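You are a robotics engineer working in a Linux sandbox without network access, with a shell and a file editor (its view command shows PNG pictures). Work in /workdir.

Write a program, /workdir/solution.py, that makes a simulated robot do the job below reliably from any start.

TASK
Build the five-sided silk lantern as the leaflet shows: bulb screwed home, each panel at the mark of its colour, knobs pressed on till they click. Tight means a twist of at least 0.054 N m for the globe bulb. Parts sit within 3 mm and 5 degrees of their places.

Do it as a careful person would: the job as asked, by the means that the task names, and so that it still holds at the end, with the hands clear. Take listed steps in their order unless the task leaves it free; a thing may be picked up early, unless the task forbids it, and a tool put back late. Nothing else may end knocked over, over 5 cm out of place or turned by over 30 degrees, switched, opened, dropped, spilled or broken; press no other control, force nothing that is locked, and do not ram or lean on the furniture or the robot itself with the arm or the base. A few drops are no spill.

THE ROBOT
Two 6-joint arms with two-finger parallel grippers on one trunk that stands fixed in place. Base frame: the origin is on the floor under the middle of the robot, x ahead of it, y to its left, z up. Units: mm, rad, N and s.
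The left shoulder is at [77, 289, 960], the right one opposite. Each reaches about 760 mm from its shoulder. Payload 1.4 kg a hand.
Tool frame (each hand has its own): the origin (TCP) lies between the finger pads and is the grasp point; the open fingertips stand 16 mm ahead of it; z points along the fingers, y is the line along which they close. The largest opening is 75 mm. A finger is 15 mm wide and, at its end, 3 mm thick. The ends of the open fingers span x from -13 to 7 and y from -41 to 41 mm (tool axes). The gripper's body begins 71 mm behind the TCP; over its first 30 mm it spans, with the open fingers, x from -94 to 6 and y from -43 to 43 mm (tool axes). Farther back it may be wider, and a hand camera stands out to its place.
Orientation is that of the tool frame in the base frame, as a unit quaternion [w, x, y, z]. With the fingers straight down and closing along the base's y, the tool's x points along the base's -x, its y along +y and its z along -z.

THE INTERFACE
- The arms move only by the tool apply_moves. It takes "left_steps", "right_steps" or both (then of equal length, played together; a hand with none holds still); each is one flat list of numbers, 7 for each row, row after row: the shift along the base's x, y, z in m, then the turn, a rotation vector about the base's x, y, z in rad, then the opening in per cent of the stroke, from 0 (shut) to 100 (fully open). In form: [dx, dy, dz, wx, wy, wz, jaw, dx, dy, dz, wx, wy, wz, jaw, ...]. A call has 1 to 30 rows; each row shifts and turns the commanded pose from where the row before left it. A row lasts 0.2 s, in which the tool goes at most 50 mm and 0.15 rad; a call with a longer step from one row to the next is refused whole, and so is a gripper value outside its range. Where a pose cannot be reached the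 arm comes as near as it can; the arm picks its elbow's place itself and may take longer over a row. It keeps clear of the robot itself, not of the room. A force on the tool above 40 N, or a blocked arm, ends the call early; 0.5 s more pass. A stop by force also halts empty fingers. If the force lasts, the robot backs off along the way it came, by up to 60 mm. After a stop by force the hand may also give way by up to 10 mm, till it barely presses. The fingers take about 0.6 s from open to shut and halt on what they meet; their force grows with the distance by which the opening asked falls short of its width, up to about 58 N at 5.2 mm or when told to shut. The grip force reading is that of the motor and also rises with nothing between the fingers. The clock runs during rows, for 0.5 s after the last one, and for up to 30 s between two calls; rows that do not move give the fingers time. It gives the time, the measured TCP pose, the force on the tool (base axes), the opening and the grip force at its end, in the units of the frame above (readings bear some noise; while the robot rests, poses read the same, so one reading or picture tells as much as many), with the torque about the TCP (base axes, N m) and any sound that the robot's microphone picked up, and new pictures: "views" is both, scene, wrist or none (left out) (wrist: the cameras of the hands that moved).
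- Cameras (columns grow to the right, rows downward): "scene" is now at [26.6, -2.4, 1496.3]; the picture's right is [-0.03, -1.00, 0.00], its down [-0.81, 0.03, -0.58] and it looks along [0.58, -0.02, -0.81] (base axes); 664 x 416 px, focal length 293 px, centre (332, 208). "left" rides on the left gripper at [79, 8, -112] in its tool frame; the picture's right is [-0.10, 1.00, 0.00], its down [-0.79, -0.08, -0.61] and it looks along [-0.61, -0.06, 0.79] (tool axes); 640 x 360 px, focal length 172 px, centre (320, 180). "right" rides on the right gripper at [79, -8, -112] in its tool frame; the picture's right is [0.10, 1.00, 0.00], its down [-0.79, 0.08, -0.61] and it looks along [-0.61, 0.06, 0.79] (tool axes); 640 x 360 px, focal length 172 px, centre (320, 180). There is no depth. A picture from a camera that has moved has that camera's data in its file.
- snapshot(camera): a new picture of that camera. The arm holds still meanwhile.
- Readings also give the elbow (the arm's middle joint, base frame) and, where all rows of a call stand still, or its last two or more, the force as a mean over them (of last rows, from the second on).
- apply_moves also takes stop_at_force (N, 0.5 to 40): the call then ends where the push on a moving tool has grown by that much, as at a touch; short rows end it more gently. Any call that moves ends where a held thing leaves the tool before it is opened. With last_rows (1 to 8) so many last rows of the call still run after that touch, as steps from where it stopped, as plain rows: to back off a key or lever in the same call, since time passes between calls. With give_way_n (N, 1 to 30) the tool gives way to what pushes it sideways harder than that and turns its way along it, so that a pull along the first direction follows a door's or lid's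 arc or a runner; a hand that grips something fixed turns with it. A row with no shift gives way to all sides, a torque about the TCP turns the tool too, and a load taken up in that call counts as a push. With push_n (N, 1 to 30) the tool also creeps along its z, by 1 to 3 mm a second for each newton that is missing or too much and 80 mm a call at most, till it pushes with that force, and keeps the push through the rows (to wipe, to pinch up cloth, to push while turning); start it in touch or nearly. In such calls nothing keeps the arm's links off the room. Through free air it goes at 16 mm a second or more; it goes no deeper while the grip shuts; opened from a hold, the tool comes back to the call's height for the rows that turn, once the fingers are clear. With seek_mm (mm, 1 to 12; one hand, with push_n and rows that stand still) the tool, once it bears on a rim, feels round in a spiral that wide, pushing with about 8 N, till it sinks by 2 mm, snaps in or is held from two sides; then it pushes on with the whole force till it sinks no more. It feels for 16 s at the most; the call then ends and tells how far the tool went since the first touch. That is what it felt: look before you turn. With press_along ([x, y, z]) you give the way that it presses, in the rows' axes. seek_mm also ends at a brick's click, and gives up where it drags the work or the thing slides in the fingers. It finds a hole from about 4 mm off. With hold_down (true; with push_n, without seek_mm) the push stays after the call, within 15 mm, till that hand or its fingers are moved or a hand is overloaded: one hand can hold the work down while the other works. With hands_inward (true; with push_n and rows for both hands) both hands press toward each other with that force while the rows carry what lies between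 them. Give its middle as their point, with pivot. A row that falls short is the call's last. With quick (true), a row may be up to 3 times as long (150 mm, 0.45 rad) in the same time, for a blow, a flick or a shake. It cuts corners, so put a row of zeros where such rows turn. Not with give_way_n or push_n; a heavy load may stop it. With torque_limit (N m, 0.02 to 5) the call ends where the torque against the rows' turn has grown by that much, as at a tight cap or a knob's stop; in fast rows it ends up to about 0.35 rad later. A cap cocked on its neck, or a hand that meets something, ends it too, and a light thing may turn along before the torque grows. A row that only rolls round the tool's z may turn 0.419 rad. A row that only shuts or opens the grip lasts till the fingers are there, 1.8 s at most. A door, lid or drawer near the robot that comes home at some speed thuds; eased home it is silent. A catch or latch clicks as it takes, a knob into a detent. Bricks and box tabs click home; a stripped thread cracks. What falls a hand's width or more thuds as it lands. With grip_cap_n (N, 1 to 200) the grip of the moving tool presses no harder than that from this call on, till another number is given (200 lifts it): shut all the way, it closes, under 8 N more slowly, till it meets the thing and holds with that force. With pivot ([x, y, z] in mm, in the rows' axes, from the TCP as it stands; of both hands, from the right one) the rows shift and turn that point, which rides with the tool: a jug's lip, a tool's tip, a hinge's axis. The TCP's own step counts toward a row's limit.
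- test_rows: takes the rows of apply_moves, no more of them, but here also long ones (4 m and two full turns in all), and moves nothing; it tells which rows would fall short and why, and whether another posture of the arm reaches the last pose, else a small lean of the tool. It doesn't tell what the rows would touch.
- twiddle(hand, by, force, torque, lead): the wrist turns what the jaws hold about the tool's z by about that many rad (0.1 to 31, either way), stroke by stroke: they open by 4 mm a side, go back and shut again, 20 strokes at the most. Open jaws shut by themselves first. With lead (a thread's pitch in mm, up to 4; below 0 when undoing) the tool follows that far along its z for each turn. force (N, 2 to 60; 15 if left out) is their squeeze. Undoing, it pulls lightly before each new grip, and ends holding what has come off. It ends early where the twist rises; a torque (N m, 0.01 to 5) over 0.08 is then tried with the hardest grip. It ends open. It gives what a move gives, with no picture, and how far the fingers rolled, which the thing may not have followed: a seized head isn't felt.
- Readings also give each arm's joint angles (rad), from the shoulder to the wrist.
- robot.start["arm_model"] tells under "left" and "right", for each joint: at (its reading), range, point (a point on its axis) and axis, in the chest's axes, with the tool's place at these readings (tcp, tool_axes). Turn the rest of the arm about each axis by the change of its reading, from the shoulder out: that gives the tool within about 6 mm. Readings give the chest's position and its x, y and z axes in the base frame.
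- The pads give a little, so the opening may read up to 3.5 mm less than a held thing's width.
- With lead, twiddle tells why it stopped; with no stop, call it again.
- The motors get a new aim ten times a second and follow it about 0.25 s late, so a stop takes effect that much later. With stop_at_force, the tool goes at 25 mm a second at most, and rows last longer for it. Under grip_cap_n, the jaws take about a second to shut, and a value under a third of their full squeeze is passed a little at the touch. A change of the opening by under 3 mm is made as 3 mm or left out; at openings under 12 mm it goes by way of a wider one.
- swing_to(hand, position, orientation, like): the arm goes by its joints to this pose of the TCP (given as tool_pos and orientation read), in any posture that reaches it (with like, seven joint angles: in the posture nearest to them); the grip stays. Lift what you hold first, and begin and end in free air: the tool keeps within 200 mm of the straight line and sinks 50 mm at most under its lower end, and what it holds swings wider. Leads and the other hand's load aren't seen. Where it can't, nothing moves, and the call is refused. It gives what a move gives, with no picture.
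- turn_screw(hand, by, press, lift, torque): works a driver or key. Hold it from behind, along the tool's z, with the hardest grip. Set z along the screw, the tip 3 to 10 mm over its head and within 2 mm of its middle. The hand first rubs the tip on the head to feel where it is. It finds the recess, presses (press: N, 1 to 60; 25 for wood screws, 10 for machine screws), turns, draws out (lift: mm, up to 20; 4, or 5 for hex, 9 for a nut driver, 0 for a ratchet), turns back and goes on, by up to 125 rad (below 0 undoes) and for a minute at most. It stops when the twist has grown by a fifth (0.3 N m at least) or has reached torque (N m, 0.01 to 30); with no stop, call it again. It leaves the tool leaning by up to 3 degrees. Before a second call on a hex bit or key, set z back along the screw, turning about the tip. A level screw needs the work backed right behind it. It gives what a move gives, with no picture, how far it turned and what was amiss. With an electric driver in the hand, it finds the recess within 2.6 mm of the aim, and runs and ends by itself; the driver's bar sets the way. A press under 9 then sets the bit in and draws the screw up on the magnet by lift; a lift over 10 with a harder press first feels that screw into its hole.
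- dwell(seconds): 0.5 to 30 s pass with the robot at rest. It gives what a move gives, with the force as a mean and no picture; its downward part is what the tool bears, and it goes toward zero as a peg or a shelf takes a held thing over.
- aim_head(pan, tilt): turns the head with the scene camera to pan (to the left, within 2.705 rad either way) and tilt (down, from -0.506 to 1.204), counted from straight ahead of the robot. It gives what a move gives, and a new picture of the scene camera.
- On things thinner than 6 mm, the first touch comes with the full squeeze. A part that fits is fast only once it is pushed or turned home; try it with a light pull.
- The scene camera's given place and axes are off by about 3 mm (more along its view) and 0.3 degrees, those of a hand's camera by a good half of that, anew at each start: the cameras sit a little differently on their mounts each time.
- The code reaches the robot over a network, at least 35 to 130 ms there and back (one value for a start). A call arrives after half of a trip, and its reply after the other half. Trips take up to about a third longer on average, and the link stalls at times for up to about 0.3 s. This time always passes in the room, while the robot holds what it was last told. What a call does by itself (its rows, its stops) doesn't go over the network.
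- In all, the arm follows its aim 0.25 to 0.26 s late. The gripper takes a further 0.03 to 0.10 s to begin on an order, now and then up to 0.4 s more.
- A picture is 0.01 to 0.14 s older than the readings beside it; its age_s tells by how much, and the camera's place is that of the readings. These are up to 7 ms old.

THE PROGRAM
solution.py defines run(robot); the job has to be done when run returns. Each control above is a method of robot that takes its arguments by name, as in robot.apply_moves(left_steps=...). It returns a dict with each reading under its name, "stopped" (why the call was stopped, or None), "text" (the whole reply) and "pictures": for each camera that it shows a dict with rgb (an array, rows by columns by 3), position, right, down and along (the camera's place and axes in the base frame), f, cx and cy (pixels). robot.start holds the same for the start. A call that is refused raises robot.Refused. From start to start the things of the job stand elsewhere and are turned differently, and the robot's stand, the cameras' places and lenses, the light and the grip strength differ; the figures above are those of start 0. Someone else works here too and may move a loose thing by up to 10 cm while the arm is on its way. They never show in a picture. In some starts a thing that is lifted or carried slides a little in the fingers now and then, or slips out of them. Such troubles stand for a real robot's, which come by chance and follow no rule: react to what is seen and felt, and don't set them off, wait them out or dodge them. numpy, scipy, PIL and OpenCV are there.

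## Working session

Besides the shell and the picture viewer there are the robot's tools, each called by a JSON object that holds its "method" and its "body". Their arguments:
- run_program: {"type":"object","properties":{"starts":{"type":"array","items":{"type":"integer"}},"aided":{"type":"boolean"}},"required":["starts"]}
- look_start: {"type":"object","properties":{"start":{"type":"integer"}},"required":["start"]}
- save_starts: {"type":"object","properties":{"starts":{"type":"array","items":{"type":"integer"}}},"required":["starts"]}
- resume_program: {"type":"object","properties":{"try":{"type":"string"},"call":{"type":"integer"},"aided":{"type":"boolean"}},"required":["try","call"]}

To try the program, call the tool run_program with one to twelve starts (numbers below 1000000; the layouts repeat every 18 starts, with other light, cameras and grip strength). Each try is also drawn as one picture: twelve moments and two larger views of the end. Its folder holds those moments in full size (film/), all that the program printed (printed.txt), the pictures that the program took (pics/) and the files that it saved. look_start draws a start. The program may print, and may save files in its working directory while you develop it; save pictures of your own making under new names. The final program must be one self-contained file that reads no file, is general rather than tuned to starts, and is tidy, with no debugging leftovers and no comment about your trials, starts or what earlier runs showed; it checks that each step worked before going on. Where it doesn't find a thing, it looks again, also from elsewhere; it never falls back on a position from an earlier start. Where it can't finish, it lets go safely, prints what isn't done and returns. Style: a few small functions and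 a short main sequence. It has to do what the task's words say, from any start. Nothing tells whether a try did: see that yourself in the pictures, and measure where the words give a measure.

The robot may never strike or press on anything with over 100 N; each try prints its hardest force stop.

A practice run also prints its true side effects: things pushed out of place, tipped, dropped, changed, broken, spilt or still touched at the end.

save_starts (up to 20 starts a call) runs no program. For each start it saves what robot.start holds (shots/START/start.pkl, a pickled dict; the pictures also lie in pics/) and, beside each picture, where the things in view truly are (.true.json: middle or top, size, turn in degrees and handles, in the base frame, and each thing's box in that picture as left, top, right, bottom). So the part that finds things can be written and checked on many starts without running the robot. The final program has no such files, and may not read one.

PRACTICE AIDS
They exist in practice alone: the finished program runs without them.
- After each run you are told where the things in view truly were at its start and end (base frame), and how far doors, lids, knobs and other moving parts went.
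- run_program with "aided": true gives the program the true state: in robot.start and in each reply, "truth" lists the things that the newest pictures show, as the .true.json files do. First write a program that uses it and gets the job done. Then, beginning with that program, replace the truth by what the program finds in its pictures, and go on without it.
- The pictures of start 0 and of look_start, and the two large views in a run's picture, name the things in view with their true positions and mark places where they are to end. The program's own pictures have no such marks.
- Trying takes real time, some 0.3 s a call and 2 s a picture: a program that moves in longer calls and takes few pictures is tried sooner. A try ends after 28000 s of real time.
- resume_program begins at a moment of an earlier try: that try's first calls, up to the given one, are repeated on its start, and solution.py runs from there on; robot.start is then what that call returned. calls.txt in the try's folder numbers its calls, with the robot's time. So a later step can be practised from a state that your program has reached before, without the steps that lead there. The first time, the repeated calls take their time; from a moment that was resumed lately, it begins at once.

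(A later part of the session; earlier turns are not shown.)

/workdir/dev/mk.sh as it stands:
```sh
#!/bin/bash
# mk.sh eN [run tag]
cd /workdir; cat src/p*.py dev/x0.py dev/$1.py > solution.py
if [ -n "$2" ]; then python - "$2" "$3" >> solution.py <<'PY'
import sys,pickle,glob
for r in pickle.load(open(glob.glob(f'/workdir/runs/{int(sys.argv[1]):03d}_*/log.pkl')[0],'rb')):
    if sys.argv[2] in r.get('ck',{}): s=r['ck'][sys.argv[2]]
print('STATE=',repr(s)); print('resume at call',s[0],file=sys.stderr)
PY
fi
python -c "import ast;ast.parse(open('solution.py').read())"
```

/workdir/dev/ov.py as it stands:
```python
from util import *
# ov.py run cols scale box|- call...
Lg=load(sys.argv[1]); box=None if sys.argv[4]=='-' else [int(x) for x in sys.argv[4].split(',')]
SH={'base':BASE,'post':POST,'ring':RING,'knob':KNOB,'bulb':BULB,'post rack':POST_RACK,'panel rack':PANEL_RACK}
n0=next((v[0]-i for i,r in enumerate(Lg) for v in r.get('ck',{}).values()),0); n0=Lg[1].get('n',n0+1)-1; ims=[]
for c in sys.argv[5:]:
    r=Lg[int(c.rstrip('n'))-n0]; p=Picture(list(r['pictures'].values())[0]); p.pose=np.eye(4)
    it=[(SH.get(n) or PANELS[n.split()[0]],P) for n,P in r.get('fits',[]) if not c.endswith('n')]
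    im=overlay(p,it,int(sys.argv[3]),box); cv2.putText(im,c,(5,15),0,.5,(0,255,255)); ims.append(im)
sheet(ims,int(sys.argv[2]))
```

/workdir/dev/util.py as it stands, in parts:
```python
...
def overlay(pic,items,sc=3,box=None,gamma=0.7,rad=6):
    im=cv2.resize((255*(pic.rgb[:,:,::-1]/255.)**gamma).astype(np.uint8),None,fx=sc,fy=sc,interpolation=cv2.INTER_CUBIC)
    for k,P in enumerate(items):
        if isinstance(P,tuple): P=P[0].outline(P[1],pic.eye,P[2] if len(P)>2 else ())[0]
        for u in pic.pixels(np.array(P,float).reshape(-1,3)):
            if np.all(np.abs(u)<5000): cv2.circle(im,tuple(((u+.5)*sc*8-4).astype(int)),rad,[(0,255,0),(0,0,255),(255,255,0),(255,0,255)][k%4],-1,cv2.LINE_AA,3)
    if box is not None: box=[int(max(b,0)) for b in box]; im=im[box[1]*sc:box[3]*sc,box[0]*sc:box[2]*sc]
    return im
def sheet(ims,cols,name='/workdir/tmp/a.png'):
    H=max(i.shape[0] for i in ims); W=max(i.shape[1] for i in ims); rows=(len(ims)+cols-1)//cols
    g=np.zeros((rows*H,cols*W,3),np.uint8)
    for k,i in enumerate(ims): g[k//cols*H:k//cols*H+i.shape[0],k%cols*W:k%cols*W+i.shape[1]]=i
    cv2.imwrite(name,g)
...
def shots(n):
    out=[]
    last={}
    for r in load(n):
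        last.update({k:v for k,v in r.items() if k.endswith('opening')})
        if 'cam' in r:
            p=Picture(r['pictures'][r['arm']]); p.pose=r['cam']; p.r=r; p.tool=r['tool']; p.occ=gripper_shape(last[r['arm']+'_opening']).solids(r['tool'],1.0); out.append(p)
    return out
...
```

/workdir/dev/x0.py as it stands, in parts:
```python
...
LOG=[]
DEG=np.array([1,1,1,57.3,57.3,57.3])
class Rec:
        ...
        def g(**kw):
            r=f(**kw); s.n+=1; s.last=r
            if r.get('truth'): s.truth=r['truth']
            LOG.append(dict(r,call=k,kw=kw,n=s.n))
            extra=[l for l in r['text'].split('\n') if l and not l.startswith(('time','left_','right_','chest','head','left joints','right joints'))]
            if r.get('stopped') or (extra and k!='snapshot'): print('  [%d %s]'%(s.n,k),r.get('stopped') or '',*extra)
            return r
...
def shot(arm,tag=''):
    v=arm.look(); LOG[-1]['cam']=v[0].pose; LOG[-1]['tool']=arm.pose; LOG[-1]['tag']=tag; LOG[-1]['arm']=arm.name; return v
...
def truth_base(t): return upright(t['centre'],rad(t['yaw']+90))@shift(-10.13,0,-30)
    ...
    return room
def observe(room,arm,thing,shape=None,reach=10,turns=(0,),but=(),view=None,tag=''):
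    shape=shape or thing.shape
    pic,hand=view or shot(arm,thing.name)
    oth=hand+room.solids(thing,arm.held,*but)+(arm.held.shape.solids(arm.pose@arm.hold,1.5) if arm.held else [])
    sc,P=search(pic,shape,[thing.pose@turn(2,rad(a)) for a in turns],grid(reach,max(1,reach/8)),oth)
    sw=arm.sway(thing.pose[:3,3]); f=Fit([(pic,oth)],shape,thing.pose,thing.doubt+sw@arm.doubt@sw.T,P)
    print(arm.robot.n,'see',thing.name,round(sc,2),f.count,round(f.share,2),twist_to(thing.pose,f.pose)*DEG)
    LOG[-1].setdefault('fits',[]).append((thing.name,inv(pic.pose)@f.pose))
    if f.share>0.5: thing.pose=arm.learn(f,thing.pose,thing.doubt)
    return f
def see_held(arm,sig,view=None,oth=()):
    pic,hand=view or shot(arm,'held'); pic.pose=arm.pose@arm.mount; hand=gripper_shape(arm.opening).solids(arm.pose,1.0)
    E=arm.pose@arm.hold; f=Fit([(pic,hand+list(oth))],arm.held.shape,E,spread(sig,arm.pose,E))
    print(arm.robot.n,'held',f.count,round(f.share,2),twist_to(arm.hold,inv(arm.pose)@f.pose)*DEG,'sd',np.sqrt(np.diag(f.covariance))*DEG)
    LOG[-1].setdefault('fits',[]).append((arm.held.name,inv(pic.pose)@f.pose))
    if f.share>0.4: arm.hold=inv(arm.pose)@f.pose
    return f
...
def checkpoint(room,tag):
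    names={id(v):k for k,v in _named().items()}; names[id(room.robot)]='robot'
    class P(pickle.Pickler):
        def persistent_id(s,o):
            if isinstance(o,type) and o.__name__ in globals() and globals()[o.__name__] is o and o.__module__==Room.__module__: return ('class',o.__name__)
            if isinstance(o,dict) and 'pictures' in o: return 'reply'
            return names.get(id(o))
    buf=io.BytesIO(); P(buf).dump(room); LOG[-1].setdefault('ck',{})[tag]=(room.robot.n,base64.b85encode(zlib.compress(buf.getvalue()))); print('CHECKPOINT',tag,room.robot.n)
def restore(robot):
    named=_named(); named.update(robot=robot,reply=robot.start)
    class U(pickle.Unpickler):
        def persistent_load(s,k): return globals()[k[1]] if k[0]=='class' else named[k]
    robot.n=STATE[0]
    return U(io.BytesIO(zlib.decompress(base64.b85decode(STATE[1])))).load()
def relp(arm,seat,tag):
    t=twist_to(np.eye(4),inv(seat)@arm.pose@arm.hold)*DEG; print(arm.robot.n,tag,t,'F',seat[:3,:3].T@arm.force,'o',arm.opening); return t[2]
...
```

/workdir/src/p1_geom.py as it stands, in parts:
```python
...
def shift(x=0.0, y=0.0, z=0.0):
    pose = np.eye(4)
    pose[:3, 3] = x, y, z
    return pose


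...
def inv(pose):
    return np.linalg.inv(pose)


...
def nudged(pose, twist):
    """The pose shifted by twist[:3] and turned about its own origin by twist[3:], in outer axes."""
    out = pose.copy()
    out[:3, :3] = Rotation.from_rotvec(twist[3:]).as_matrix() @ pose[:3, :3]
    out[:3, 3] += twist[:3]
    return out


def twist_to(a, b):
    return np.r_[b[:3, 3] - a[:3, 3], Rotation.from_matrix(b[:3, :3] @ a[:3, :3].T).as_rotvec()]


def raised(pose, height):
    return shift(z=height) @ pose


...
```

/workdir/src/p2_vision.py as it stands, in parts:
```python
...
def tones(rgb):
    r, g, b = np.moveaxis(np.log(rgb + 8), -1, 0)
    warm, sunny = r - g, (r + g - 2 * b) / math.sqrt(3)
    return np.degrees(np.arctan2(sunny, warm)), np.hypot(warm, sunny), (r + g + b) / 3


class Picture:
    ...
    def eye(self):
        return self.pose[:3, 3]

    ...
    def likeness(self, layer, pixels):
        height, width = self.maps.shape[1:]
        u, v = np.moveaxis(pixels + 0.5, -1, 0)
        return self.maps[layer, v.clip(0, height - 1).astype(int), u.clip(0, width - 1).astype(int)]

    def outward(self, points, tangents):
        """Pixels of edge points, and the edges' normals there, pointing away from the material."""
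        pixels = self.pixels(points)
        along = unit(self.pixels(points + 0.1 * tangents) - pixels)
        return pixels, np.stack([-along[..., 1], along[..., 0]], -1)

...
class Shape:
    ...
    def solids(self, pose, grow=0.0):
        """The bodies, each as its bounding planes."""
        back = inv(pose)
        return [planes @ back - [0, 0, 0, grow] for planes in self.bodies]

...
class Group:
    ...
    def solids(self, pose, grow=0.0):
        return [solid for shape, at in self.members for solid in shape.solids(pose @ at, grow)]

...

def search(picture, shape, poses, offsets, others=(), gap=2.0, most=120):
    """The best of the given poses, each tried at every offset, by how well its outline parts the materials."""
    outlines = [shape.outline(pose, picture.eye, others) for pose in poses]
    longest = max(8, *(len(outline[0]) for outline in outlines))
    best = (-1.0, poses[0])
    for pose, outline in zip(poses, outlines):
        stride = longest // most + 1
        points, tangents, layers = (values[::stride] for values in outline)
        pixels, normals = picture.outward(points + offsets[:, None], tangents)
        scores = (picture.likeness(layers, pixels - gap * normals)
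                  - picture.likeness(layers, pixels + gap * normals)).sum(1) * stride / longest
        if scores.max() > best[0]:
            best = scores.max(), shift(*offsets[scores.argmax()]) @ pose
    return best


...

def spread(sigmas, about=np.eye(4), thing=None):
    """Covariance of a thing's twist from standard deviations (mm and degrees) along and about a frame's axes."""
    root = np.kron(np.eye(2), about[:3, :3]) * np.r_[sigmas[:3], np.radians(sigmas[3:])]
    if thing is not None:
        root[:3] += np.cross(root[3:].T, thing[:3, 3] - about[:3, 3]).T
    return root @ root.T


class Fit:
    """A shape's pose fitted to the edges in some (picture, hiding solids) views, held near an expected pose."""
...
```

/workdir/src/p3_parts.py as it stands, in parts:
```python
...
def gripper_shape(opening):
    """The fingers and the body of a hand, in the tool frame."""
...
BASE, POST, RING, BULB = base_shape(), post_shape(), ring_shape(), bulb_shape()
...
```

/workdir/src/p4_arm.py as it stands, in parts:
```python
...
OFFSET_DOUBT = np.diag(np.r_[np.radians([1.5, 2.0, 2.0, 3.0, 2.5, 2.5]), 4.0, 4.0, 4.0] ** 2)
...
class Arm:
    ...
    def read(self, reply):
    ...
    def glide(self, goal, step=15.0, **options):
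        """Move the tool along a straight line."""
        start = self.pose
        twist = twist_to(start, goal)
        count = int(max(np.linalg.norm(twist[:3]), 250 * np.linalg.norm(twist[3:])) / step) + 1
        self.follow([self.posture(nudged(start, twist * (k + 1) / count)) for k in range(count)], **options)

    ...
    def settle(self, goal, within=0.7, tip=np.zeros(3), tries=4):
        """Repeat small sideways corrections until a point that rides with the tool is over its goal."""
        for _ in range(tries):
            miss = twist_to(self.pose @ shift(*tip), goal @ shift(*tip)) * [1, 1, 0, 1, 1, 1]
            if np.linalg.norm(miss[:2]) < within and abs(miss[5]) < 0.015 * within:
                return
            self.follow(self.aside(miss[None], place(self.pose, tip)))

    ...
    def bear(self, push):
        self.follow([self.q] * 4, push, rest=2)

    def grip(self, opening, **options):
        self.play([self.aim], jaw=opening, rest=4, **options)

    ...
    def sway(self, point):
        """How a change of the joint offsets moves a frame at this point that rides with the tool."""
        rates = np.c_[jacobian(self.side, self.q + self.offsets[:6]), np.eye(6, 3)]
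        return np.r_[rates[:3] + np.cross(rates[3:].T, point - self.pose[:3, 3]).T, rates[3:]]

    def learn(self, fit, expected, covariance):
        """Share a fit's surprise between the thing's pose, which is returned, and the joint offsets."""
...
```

```bash
cd /workdir; python - <<'EOF'
import re
s=open('src/p2_vision.py').read()
a=s.index('def search('); b=s.index('def spread(')
new='''def search(picture, shape, poses, twists, others=(), gap=2.0, odds=0.0):
    """The best of the given poses, each nudged by every twist, by how well its outline parts the materials."""
    outlines = [shape.outline(pose, picture.eye, others) for pose in poses]
    longest = max(8, *(len(outline[0]) for outline in outlines))
    best, stride = (-1.0, poses[0]), longest // 120 + 1
    for pose, outline in zip(poses, outlines):
        points, tangents, layers = (values[::stride] for values in outline)
        points = points + twists[:, None, :3] + np.cross(twists[:, None, 3:], points - pose[:3, 3])
        pixels, normals = picture.outward(points, tangents)
        scores = (picture.likeness(layers, pixels - gap * normals)
                  - picture.likeness(layers, pixels + gap * normals)).sum(1) * stride / longest + odds
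        if scores.max() > best[0]:
            best = scores.max(), nudged(pose, twists[scores.argmax()])
    return best


def narrow(picture, shape, pose, covariance, others=()):
    """Search ever closer among poses that are drawn from the covariance."""
    draws = np.random.default_rng(0).normal(size=(2500, 6))
    draws[0] = 0
    twists = draws @ np.linalg.cholesky(covariance).T
    for scale, gap in ((1.3, 4.0), (0.45, 2.5), (0.15, 2.0)):
        pose = search(picture, shape, [pose], scale * twists, others, gap, -0.002 * (scale * draws) ** 2 @ np.ones(6))[1]
    return pose


def grid(xs, ys):
    """Twists that shift a thing over the table."""
    return np.array([[x, y, 0, 0, 0, 0] for x in xs for y in ys], float)


'''
open('src/p2_vision.py','w').write(s[:a]+new+s[b:])
s=open('dev/x0.py').read()
a=s.index('def observe('); b=s.index('def see_held(')
new='''def observe(room,arm,thing,shape=None,but=(),view=None,need=0.45,**_):
    shape=shape or thing.shape
    pic,hand=view or shot(arm,thing.name); pic.pose=arm.pose@arm.mount; hand=gripper_shape(arm.opening).solids(arm.pose,1.0)
    oth=hand+room.solids(thing,arm.held,*but)+(arm.held.shape.solids(arm.pose@arm.hold,1.5) if arm.held else [])
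    sw=arm.sway(thing.pose[:3,3]); C=thing.doubt+sw@arm.doubt@sw.T
    f=Fit([(pic,oth)],shape,thing.pose,C,narrow(pic,shape,thing.pose,C,oth))
    print(arm.robot.n,'see',thing.name,f.count,round(f.share,2),twist_to(thing.pose,f.pose)*DEG)
    LOG[-1].setdefault('fits',[]).append((thing.name,inv(pic.pose)@f.pose))
    if f.share>need: thing.pose=arm.learn(f,thing.pose,thing.doubt)
    return f
'''
open('dev/x0.py','w').write(s[:a]+new+s[b:])
EOF
cat > dev/a26.py <<'EOF'
from util import *
S={p.r['n']:p for p in shots(15)}
B=truth_base({'centre':[378,-112,770],'yaw':84}); ims=[]
for n in (4,18,20):
    p=S[n]
    for sig in ((4,4,4,1,1,1),(8,8,8,2,2,2)):
        C=spread(sig); t=time.time(); P=narrow(p,BASE,B,C,p.occ); f=Fit([(p,p.occ)],BASE,B,C,P); print(n,f.count,round(f.share,2),twist_to(B,f.pose)*[1,1,1,57,57,57],time.time()-t)
        ims.append(overlay(p,[(BASE,f.pose,p.occ)],2,(160,0,480,200)))
sheet(ims,2)
EOF
cd dev; python a26.py
```

```text
4 225 0.68 [  5.77 -14.47  12.07  -2.1   -2.86  -1.39] 0.15700435638427734
4 309 0.94 [  6.42 -17.66   9.9   -1.46  -4.85  -0.49] 0.14878606796264648
18 90 0.4 [10.   -1.42 11.62 -0.95  0.43 -1.51] 0.1250777244567871
18 94 0.43 [10.91 -0.27 10.76 -1.86 -0.78  2.53] 0.12440228462219238
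20 123 0.5 [-1.16  2.02 11.69 -2.36 -1.94  0.94] 0.12438654899597168
20 91 0.36 [ 7.51  3.14  9.83 -3.27 -2.63  0.73] 0.1315898895263672
```

View /workdir/tmp/a.png

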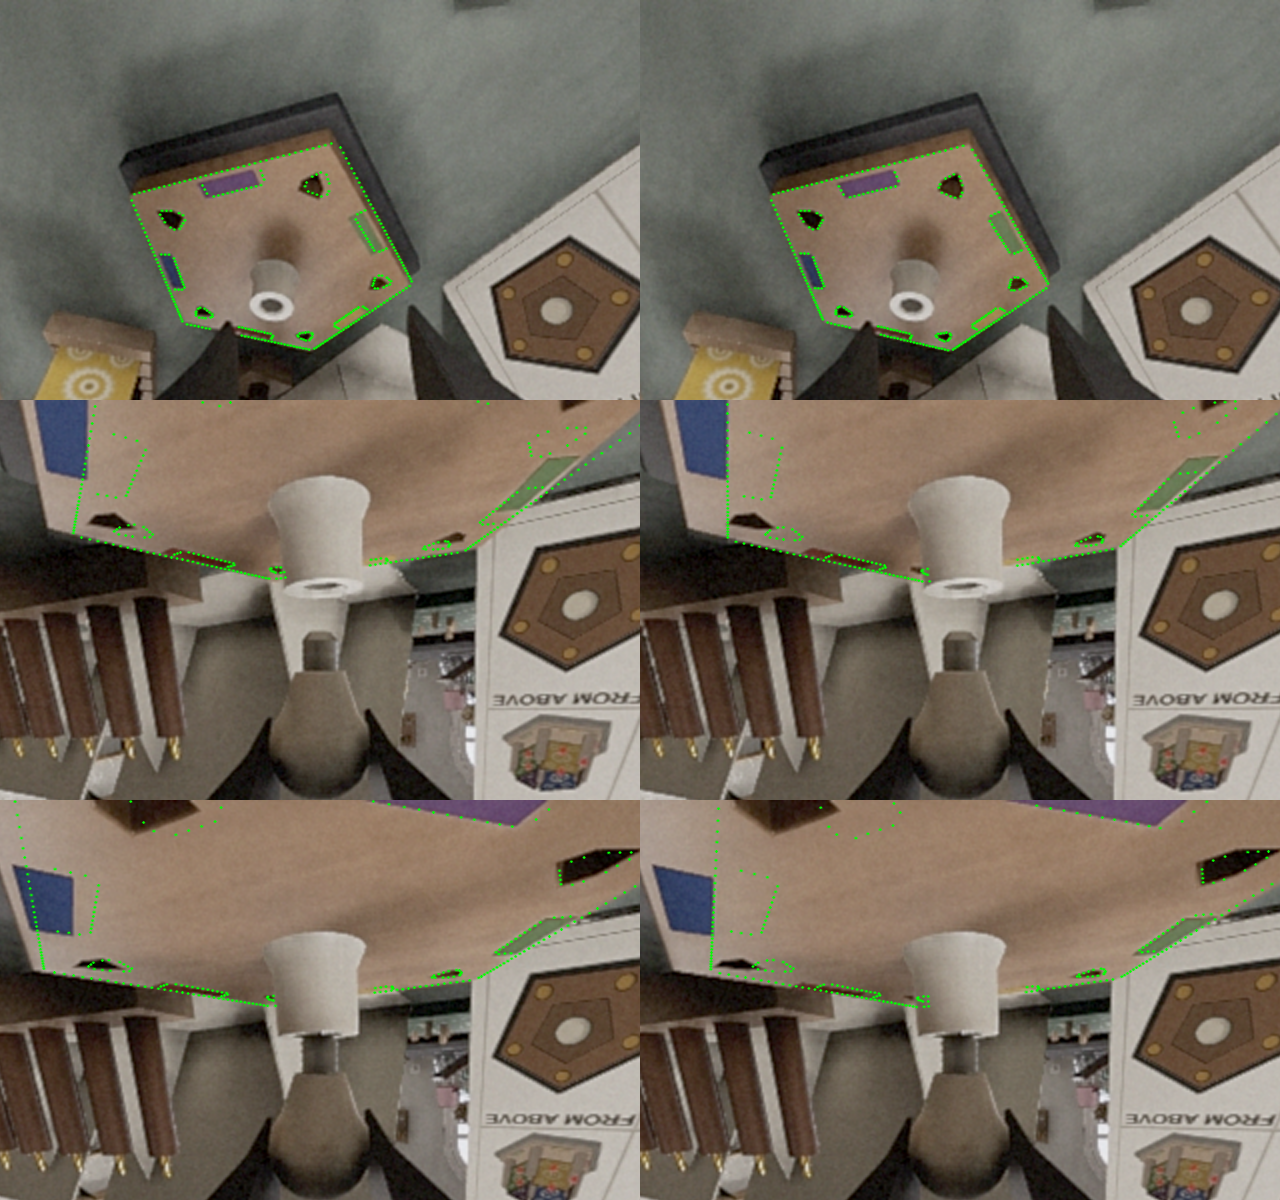

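```bash
cd /workdir; python - <<'EOF'
s=open('src/p2_vision.py').read()
a=s.index('def search('); b=s.index('def grid(')
new='''def scores(picture, outline, origin, twists, gaps):
    """How well an outline parts its materials from the rest, when nudged by each twist; gaps are in pixels."""
    points, tangents, layers = (values[::len(outline[0]) // 100 + 1] for values in outline)
    points = points + twists[:, None, :3] + np.cross(twists[:, None, 3:], points - origin)
    pixels, normals = picture.outward(points, tangents)
    normals *= np.resize(gaps, len(layers))[:, None]
    parted = picture.likeness(layers, pixels - normals) - picture.likeness(layers, pixels + normals)
    return parted.sum(1) / max(len(layers), 8)


def narrow(picture, shape, expected, covariance, others, random):
    """Draw poses from the covariance, and then ever closer round those that suit the picture best."""
    root, mean, scatter = np.linalg.cholesky(covariance), np.zeros(6), 1.3 * np.eye(6)
    outline = shape.outline(expected, picture.eye, others)
    size = picture.focal / np.linalg.norm(picture.eye - expected[:3, 3])
    for widest in np.clip(size * np.array([9, 7, 5, 3, 2]), 2.5, 16):
        draws = mean + random.normal(size=(800, 6)) @ scatter.T
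        merit = scores(picture, outline, expected[:3, 3], draws @ root.T, np.geomspace(2, widest, 3))
        best = draws[np.argsort(0.003 * (draws ** 2).sum(1) - merit)[:20]]
        mean, scatter = best[:8].mean(0), np.linalg.cholesky(np.cov(best.T) + 0.1 * scatter @ scatter.T)
    return nudged(expected, root @ best[0])


def locate(picture, shape, expected, covariance, others=(), enough=0.85, tries=6):
    """The best of some fits that start from different searches."""
    random, fits = np.random.default_rng(0), []
    while len(fits) < tries and not any(fit.share > enough for fit in fits):
        fits.append(Fit([(picture, others)], shape, expected, covariance,
                        narrow(picture, shape, expected, covariance, others, random)))
    return max(fits, key=lambda fit: fit.count * fit.share)


'''
open('src/p2_vision.py','w').write(s[:a]+new+s[b:])
EOF
cat > dev/a27.py <<'EOF'
from util import *
B=truth_base({'centre':[378,-112,770],'yaw':84}); ims=[]; rng=np.random.default_rng(1)
S={p.r['n']:p for p in shots(15)}
for n in (4,18,20,35):
    p=S[n]; C=spread((8,8,8,2,2,2)); t=time.time(); f=locate(p,BASE,B,C,p.occ,tries=12); print(n,f.count,round(f.share,2),twist_to(B,f.pose)*[1,1,1,57,57,57],time.time()-t)
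    ims.append(overlay(p,[(BASE,f.pose,p.occ)],2,(60,0,580,200)))
    res=[]; t=time.time()
    for k in range(12):
        E=nudged(f.pose,np.linalg.cholesky(C)@rng.normal(size=6)); g=locate(p,BASE,E,C,p.occ,tries=1); res.append((round(g.share,2),round(np.abs(twist_to(f.pose,g.pose)[:3]).max(),1)))
    print([(float(a),float(b)) for a,b in res],(time.time()-t)/12)
sheet(ims,2)
EOF
cd dev; python a27.py
```

```text
4 309 0.94 [  6.42 -17.66   9.9   -1.46  -4.86  -0.49] 0.07273387908935547
[(0.94, 0.0), (0.94, 0.0), (0.94, 0.0), (0.94, 0.0), (0.69, 2.9), (0.94, 0.0), (0.94, 0.0), (0.94, 0.0), (0.94, 0.0), (0.69, 2.9), (0.69, 2.9), (0.94, 0.0)] 0.0672183632850647
18 144 0.74 [-3.5   1.99 12.47 -1.64 -1.74  2.04] 0.761979341506958
[(0.74, 0.0), (0.73, 0.0), (0.47, 13.0), (0.73, 0.0), (0.73, 0.0), (0.74, 0.0), (0.46, 13.8), (0.73, 0.0), (0.32, 21.1), (0.55, 4.2), (0.73, 0.0), (0.43, 10.2)] 0.0627637505531311
20 146 0.61 [-5.32  1.07 12.41 -1.72 -1.75  2.21] 0.7679646015167236
[(0.48, 4.2), (0.42, 6.9), (0.61, 0.0), (0.61, 0.0), (0.59, 0.0), (0.6, 0.0), (0.61, 0.0), (0.6, 0.0), (0.4, 6.8), (0.62, 0.0), (0.62, 0.0), (0.5, 4.1)] 0.07640721400578816
35 103 0.36 [ 2.67  6.13  9.43 -3.   -1.82  0.75] 0.7457590103149414
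[(0.29, 6.1), (0.25, 8.2), (0.35, 2.3), (0.34, 2.3), (0.24, 13.0), (0.31, 3.4), (0.35, 4.6), (0.3, 9.9), (0.32, 8.1), (0.34, 1.5), (0.29, 10.0), (0.3, 5.1)] 0.06489475568135579
```

View /workdir/tmp/a.png

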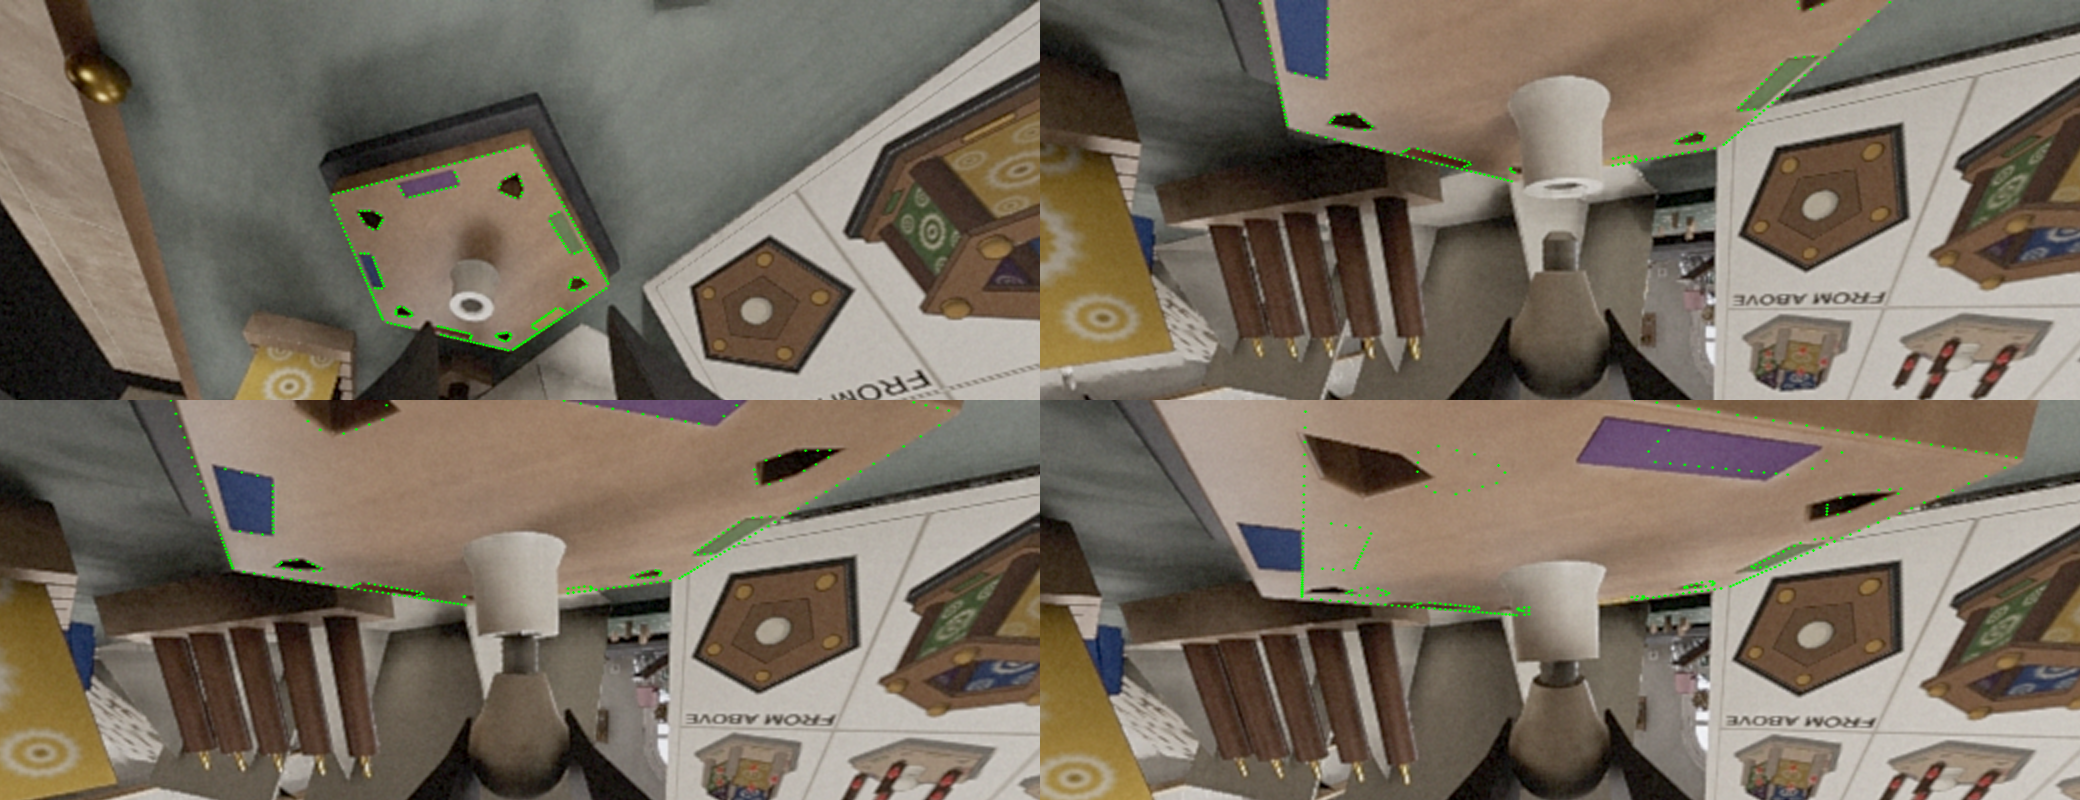

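```bash
cd /workdir/dev; cat > a28.py <<'EOF'
from util import *
S={p.r['n']:p for p in shots(15)}
p=S[35]; im=cv2.blur(p.rgb,(3,3))
for x,y in ((150,50),(170,85),(250,70),(330,50),(450,50),(500,15),(80,20),(100,60),(340,110),(560,80)): print(x,y,np.array(tones(im[y,x])))
p=S[4]; im=cv2.blur(p.rgb,(3,3))
for x,y in ((290,120),(330,100),(200,40),(420,40),(170,150),(296,140)): print(x,y,np.array(tones(im[y,x])))
p=S[10]; im=cv2.blur(p.rgb,(3,3))
for x,y in ((270,95),(320,150),(335,150),(305,160),(150,100),(330,112),(300,40)): print(x,y,np.array(tones(im[y,x])))
sheet([overlay(S[10],[],6,(230,60,370,190)),overlay(S[16],[],6,(230,70,370,210))],2)
EOF
python a28.py
```

```text
150 50 [53.88  0.19  4.98]
170 85 [43.31  0.16  4.76]
250 70 [59.21  0.48  4.7 ]
330 50 [60.05  0.49  4.75]
450 50 [59.81  0.48  4.33]
500 15 [60.98  0.67  4.28]
80 20 [89.09  0.09  4.33]
100 60 [88.26  0.09  4.4 ]
340 110 [71.17  0.24  4.1 ]
560 80 [54.93  0.44  3.64]
290 120 [58.27  0.47  4.26]
330 100 [61.86  0.52  4.67]
200 40 [138.     0.07   4.32]
420 40 [109.78   0.1    4.54]
170 150 [129.14   0.09   4.27]
296 140 [65.79  0.26  4.57]
270 95 [63.32  0.35  5.04]
320 150 [54.8   0.05  5.38]
335 150 [65.31  0.05  5.35]
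305 160 [66.48  0.1   5.14]
150 100 [61.23  0.54  4.73]
330 112 [65.03  0.04  5.2 ]
300 40 [123.76   0.08   4.79]
```

View /workdir/tmp/a.png

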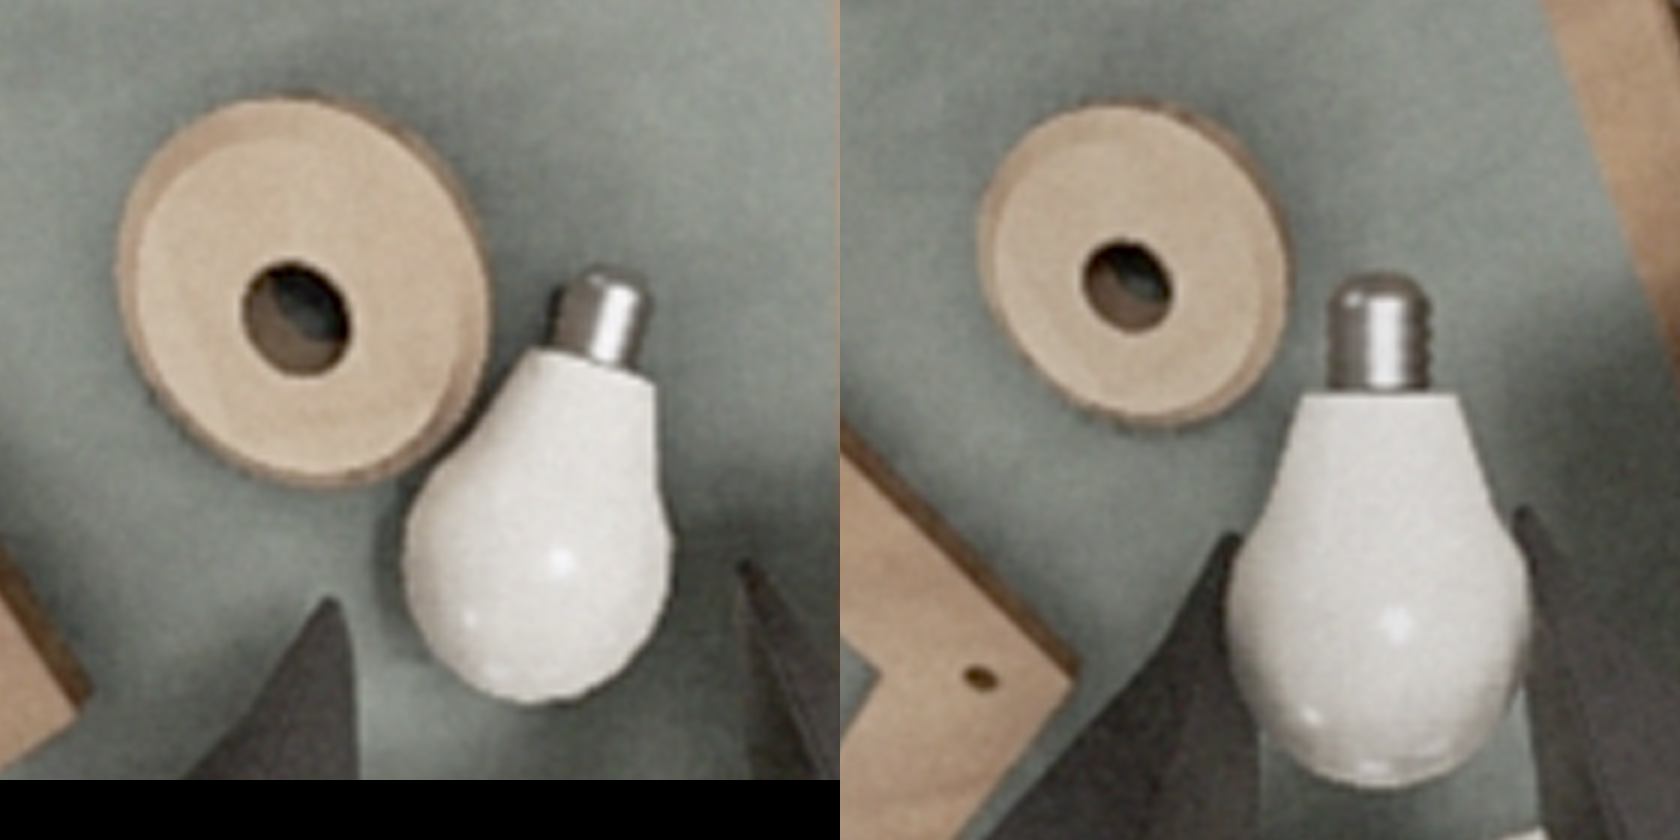

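```bash
cd /workdir/dev; python ov.py 15 3 3 220,40,430,220 20n 35n 39n 41n; cat ../runs/015_start1/calls.txt | tail -12 | cut -c1-200
```

```text
31 50.0 s apply_moves
32 56.5 s apply_moves
33 57.9 s apply_moves
34 64.3 s apply_moves
35 64.5 s snapshot
36 66.3 s apply_moves
37 68.2 s apply_moves
38 70.0 s apply_moves
39 70.2 s snapshot
40 72.4 s apply_moves
41 72.6 s snapshot
42 74.2 s apply_moves
```

View /workdir/tmp/a.png

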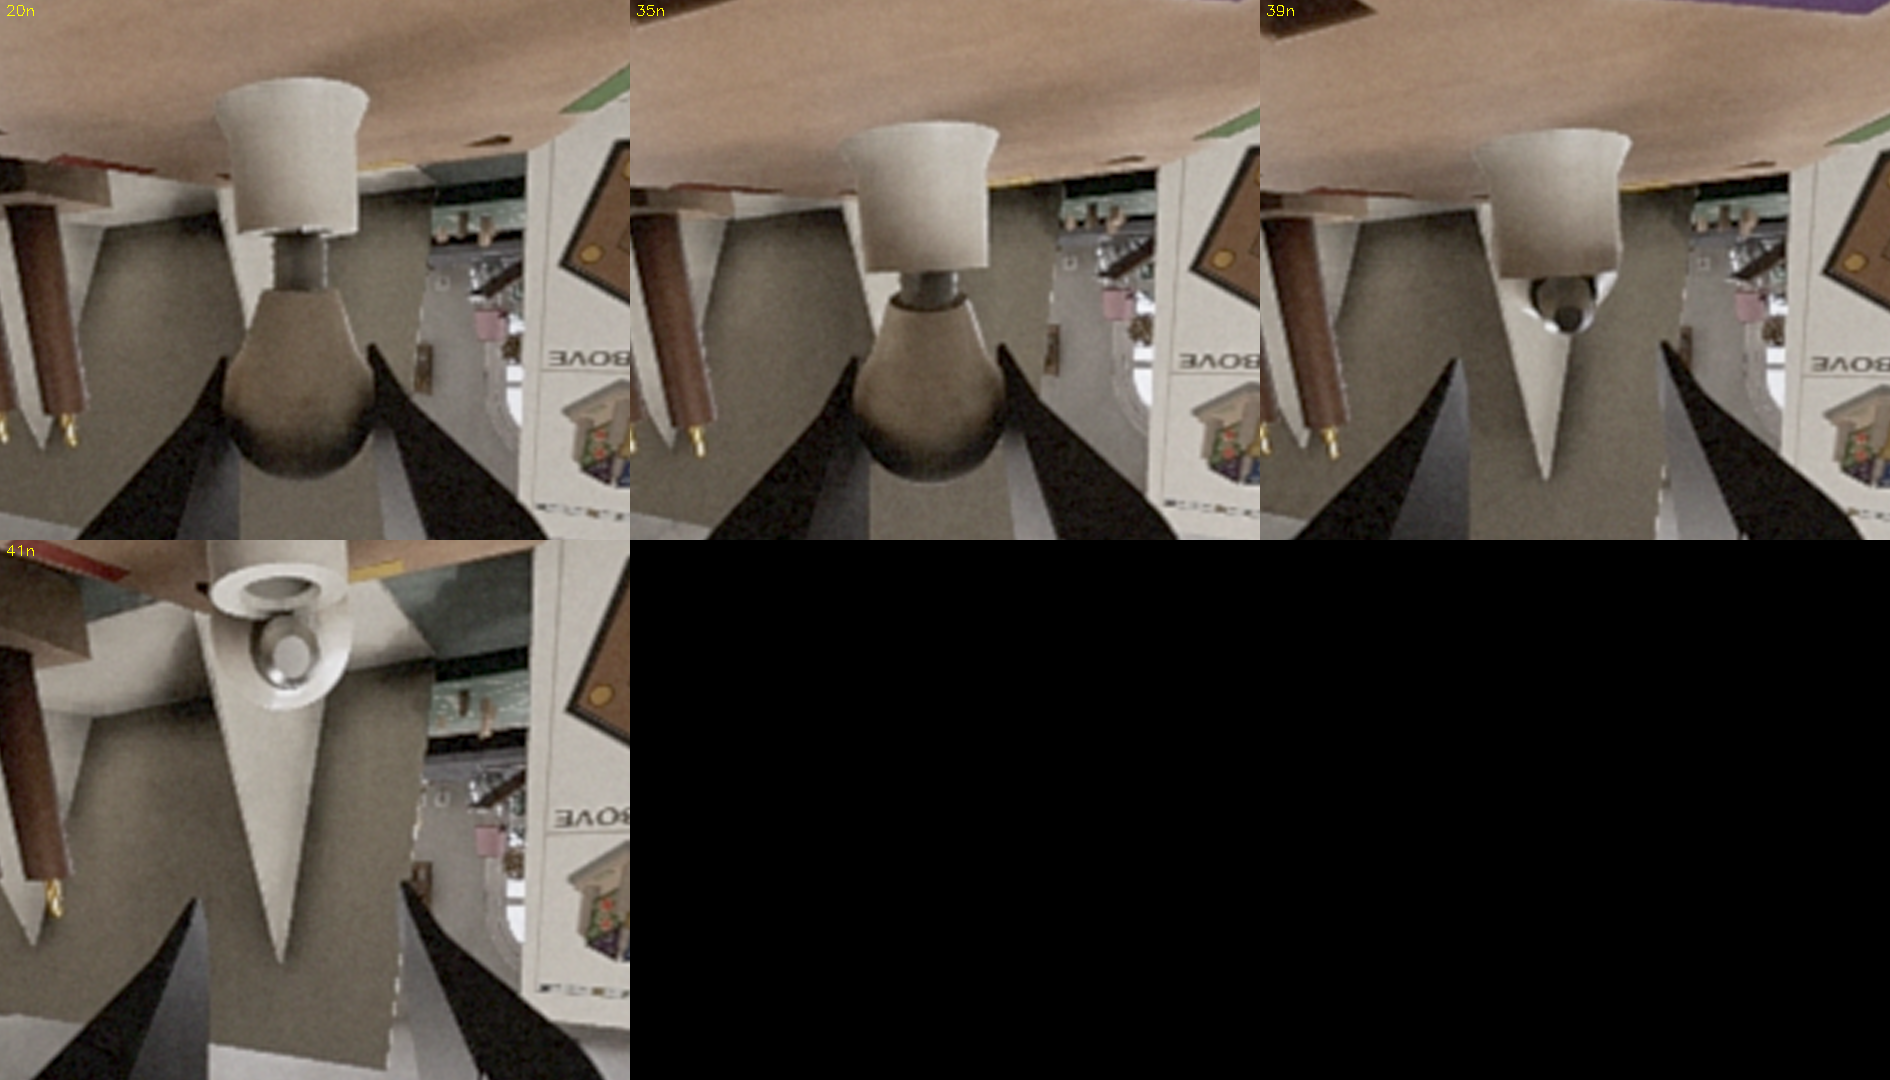

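```bash
cd /workdir
python - <<'EOF'
s=open('dev/x0.py').read()
s=s.replace("f=Fit([(pic,oth)],shape,thing.pose,C,narrow(pic,shape,thing.pose,C,oth))","f=locate(pic,shape,thing.pose,C,oth,tries=10)").replace('need=0.45','need=0.55')
open('dev/x0.py','w').write(s)
EOF
cat > dev/e12.py <<'EOF'
@guard
def run(robot):
    room=restore(robot); L,R=room.arms; base=room.base; seat=room.seat; a=(inv(base.pose)@seat); L.doubt=OFFSET_DOUBT.copy()
    base.pose=truth_base({'centre':[378,-112,770],'yaw':84})
    L.glide(raised(L.pose,45),6); observe(room,L,base); seat=base.pose@a
    L.glide(raised(seat,35)@inv(L.hold),6); observe(room,L,base); seat=base.pose@a
    L.glide(raised(seat,17)@inv(L.hold),4); observe(room,L,base); seat=base.pose@a
    tip=L.hold[:3,3]; L.settle(raised(seat,17)@inv(L.hold),.6,tip); relp(L,seat,'settled'); shot(L)
    for h in (13,10,7,4,1):
        L.glide(raised(seat,h)@inv(L.hold),3); relp(L,seat,'down %d'%h)
        if L.force[2]>3: break
    shot(L); checkpoint(room,'in'); L.bear(2); relp(L,seat,'bear'); shot(L); L.bear(0); P=L.pose; L.grip(44); shot(L); L.grip(56); L.held=None; shot(L,'free'); L.glide(P@shift(z=-50),8); shot(L,'free'); L.grip(56); checkpoint(room,'stands')
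EOF
dev/mk.sh e12 15 hover
```

```text
resume at call 21
```

{"method": "resume_program", "body": {"try": "015_start1", "call": 21, "aided": true}}

```text
start 1: the program ran to its end; ended at 59 s after 27 calls; force stops 0; side effects: none; picture: runs/016_start1/film.png
truly, at the start (base frame, mm): lantern base middle [378.0, -112.0, 770.0], turned 84.0 degrees; grooved post middle [456.0, -280.0, 816.0], turned 172.0 degrees; blue silk panel middle [306.0, -347.0, 801.0], turned 12.0 degrees; grooved post middle [449.0, -324.0, 816.0], turned 172.0 degrees; red silk panel middle [322.0, -422.0, 801.0], turned 12.0 degrees; grooved post middle [442.0, -369.0, 816.0], turned 172.0 degrees; yellow silk panel middle [299.0, -316.0, 801.0], turned 12.0 degrees; grooved post middle [436.0, -413.0, 816.0], turned 172.0 degrees; green silk panel middle [314.0, -387.0, 801.0], turned 12.0 degrees; grooved post middle [429.0, -458.0, 816.0], turned 172.0 degrees; purple silk panel middle [329.0, -453.0, 801.0], turned 12.0 degrees; five-sided crown ring middle [386.0, 137.0, 745.0], turned -102.0 degrees; globe bulb middle [391.0, 316.0, 756.0], turned 115.0 degrees; brass ball knob middle [189.0, -122.0, 750.0], turned -76.0 degrees; brass ball knob middle [241.0, 152.0, 750.0], turned -52.0 degrees; brass ball knob middle [236.0, 61.0, 750.0], turned -118.0 degrees
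truly, at the end (base frame, mm): lantern base middle [378.0, -112.0, 770.0], turned 84.0 degrees; grooved post middle [456.0, -280.0, 816.0], turned 172.0 degrees; blue silk panel middle [306.0, -347.0, 801.0], turned 12.0 degrees; grooved post middle [449.0, -324.0, 816.0], turned 172.0 degrees; red silk panel middle [322.0, -422.0, 801.0], turned 12.0 degrees; grooved post middle [442.0, -369.0, 816.0], turned 172.0 degrees; yellow silk panel middle [299.0, -316.0, 801.0], turned 12.0 degrees; grooved post middle [436.0, -413.0, 816.0], turned 172.0 degrees; green silk panel middle [314.0, -387.0, 801.0], turned 12.0 degrees; grooved post middle [429.0, -458.0, 816.0], turned 172.0 degrees; purple silk panel middle [329.0, -453.0, 801.0], turned 12.0 degrees; five-sided crown ring middle [386.0, 137.0, 745.0], turned -102.0 degrees; globe bulb middle [388.0, -113.0, 824.0], turned 144.0 degrees; brass ball knob middle [189.0, -122.0, 750.0], turned -76.0 degrees; brass ball knob middle [241.0, 152.0, 750.0], turned -52.0 degrees; brass ball knob middle [236.0, 61.0, 750.0], turned -118.0 degrees
23 see base 124 0.85 [-2.65 -1.09 14.63 -2.19 -2.    1.61]
25 see base 131 0.72 [-2.16  0.34 -2.24  0.31  0.16  0.09]
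27 see base 160 0.59 [-1.47  0.02  0.1   0.08 -0.02  0.09]
31 settled [-1.21  0.52 13.03 -0.46  0.65 -0.12] F [ 0.61 -0.2   1.  ] o 38.2
33 down 13 [-0.57  0.98 12.61  0.    0.39  0.19] F [-0.74  1.11  1.  ] o 38.2
34 down 10 [ 0.41  0.35 11.47 -0.07 -0.04  0.22] F [ 0.44 -0.04  0.8 ] o 38.2
35 down 7 [ 1.94 -0.87  9.2  -0.17 -0.58  0.03] F [ 0.52 -0.23  0.7 ] o 38.2
36 down 4 [ 1.95 -1.43  8.28 -0.33 -0.63  0.03] F [1.81 0.58 1.6 ] o 38.2
37 down 1 [ 2.46 -1.25  3.68 -0.75 -0.89  0.45] F [-1.11  0.11  3.6 ] o 38.2
CHECKPOINT in 38
39 bear [ 1.96 -1.22  2.67 -0.75 -0.78  0.43] F [0.29 0.46 4.23] o 38.2
CHECKPOINT stands 48
```

```bash
cd /workdir/dev; python ov.py 16 4 2 200,20,440,230 27 32n 38n 40n 43n 45n 47n
```

```text
(no output)
```

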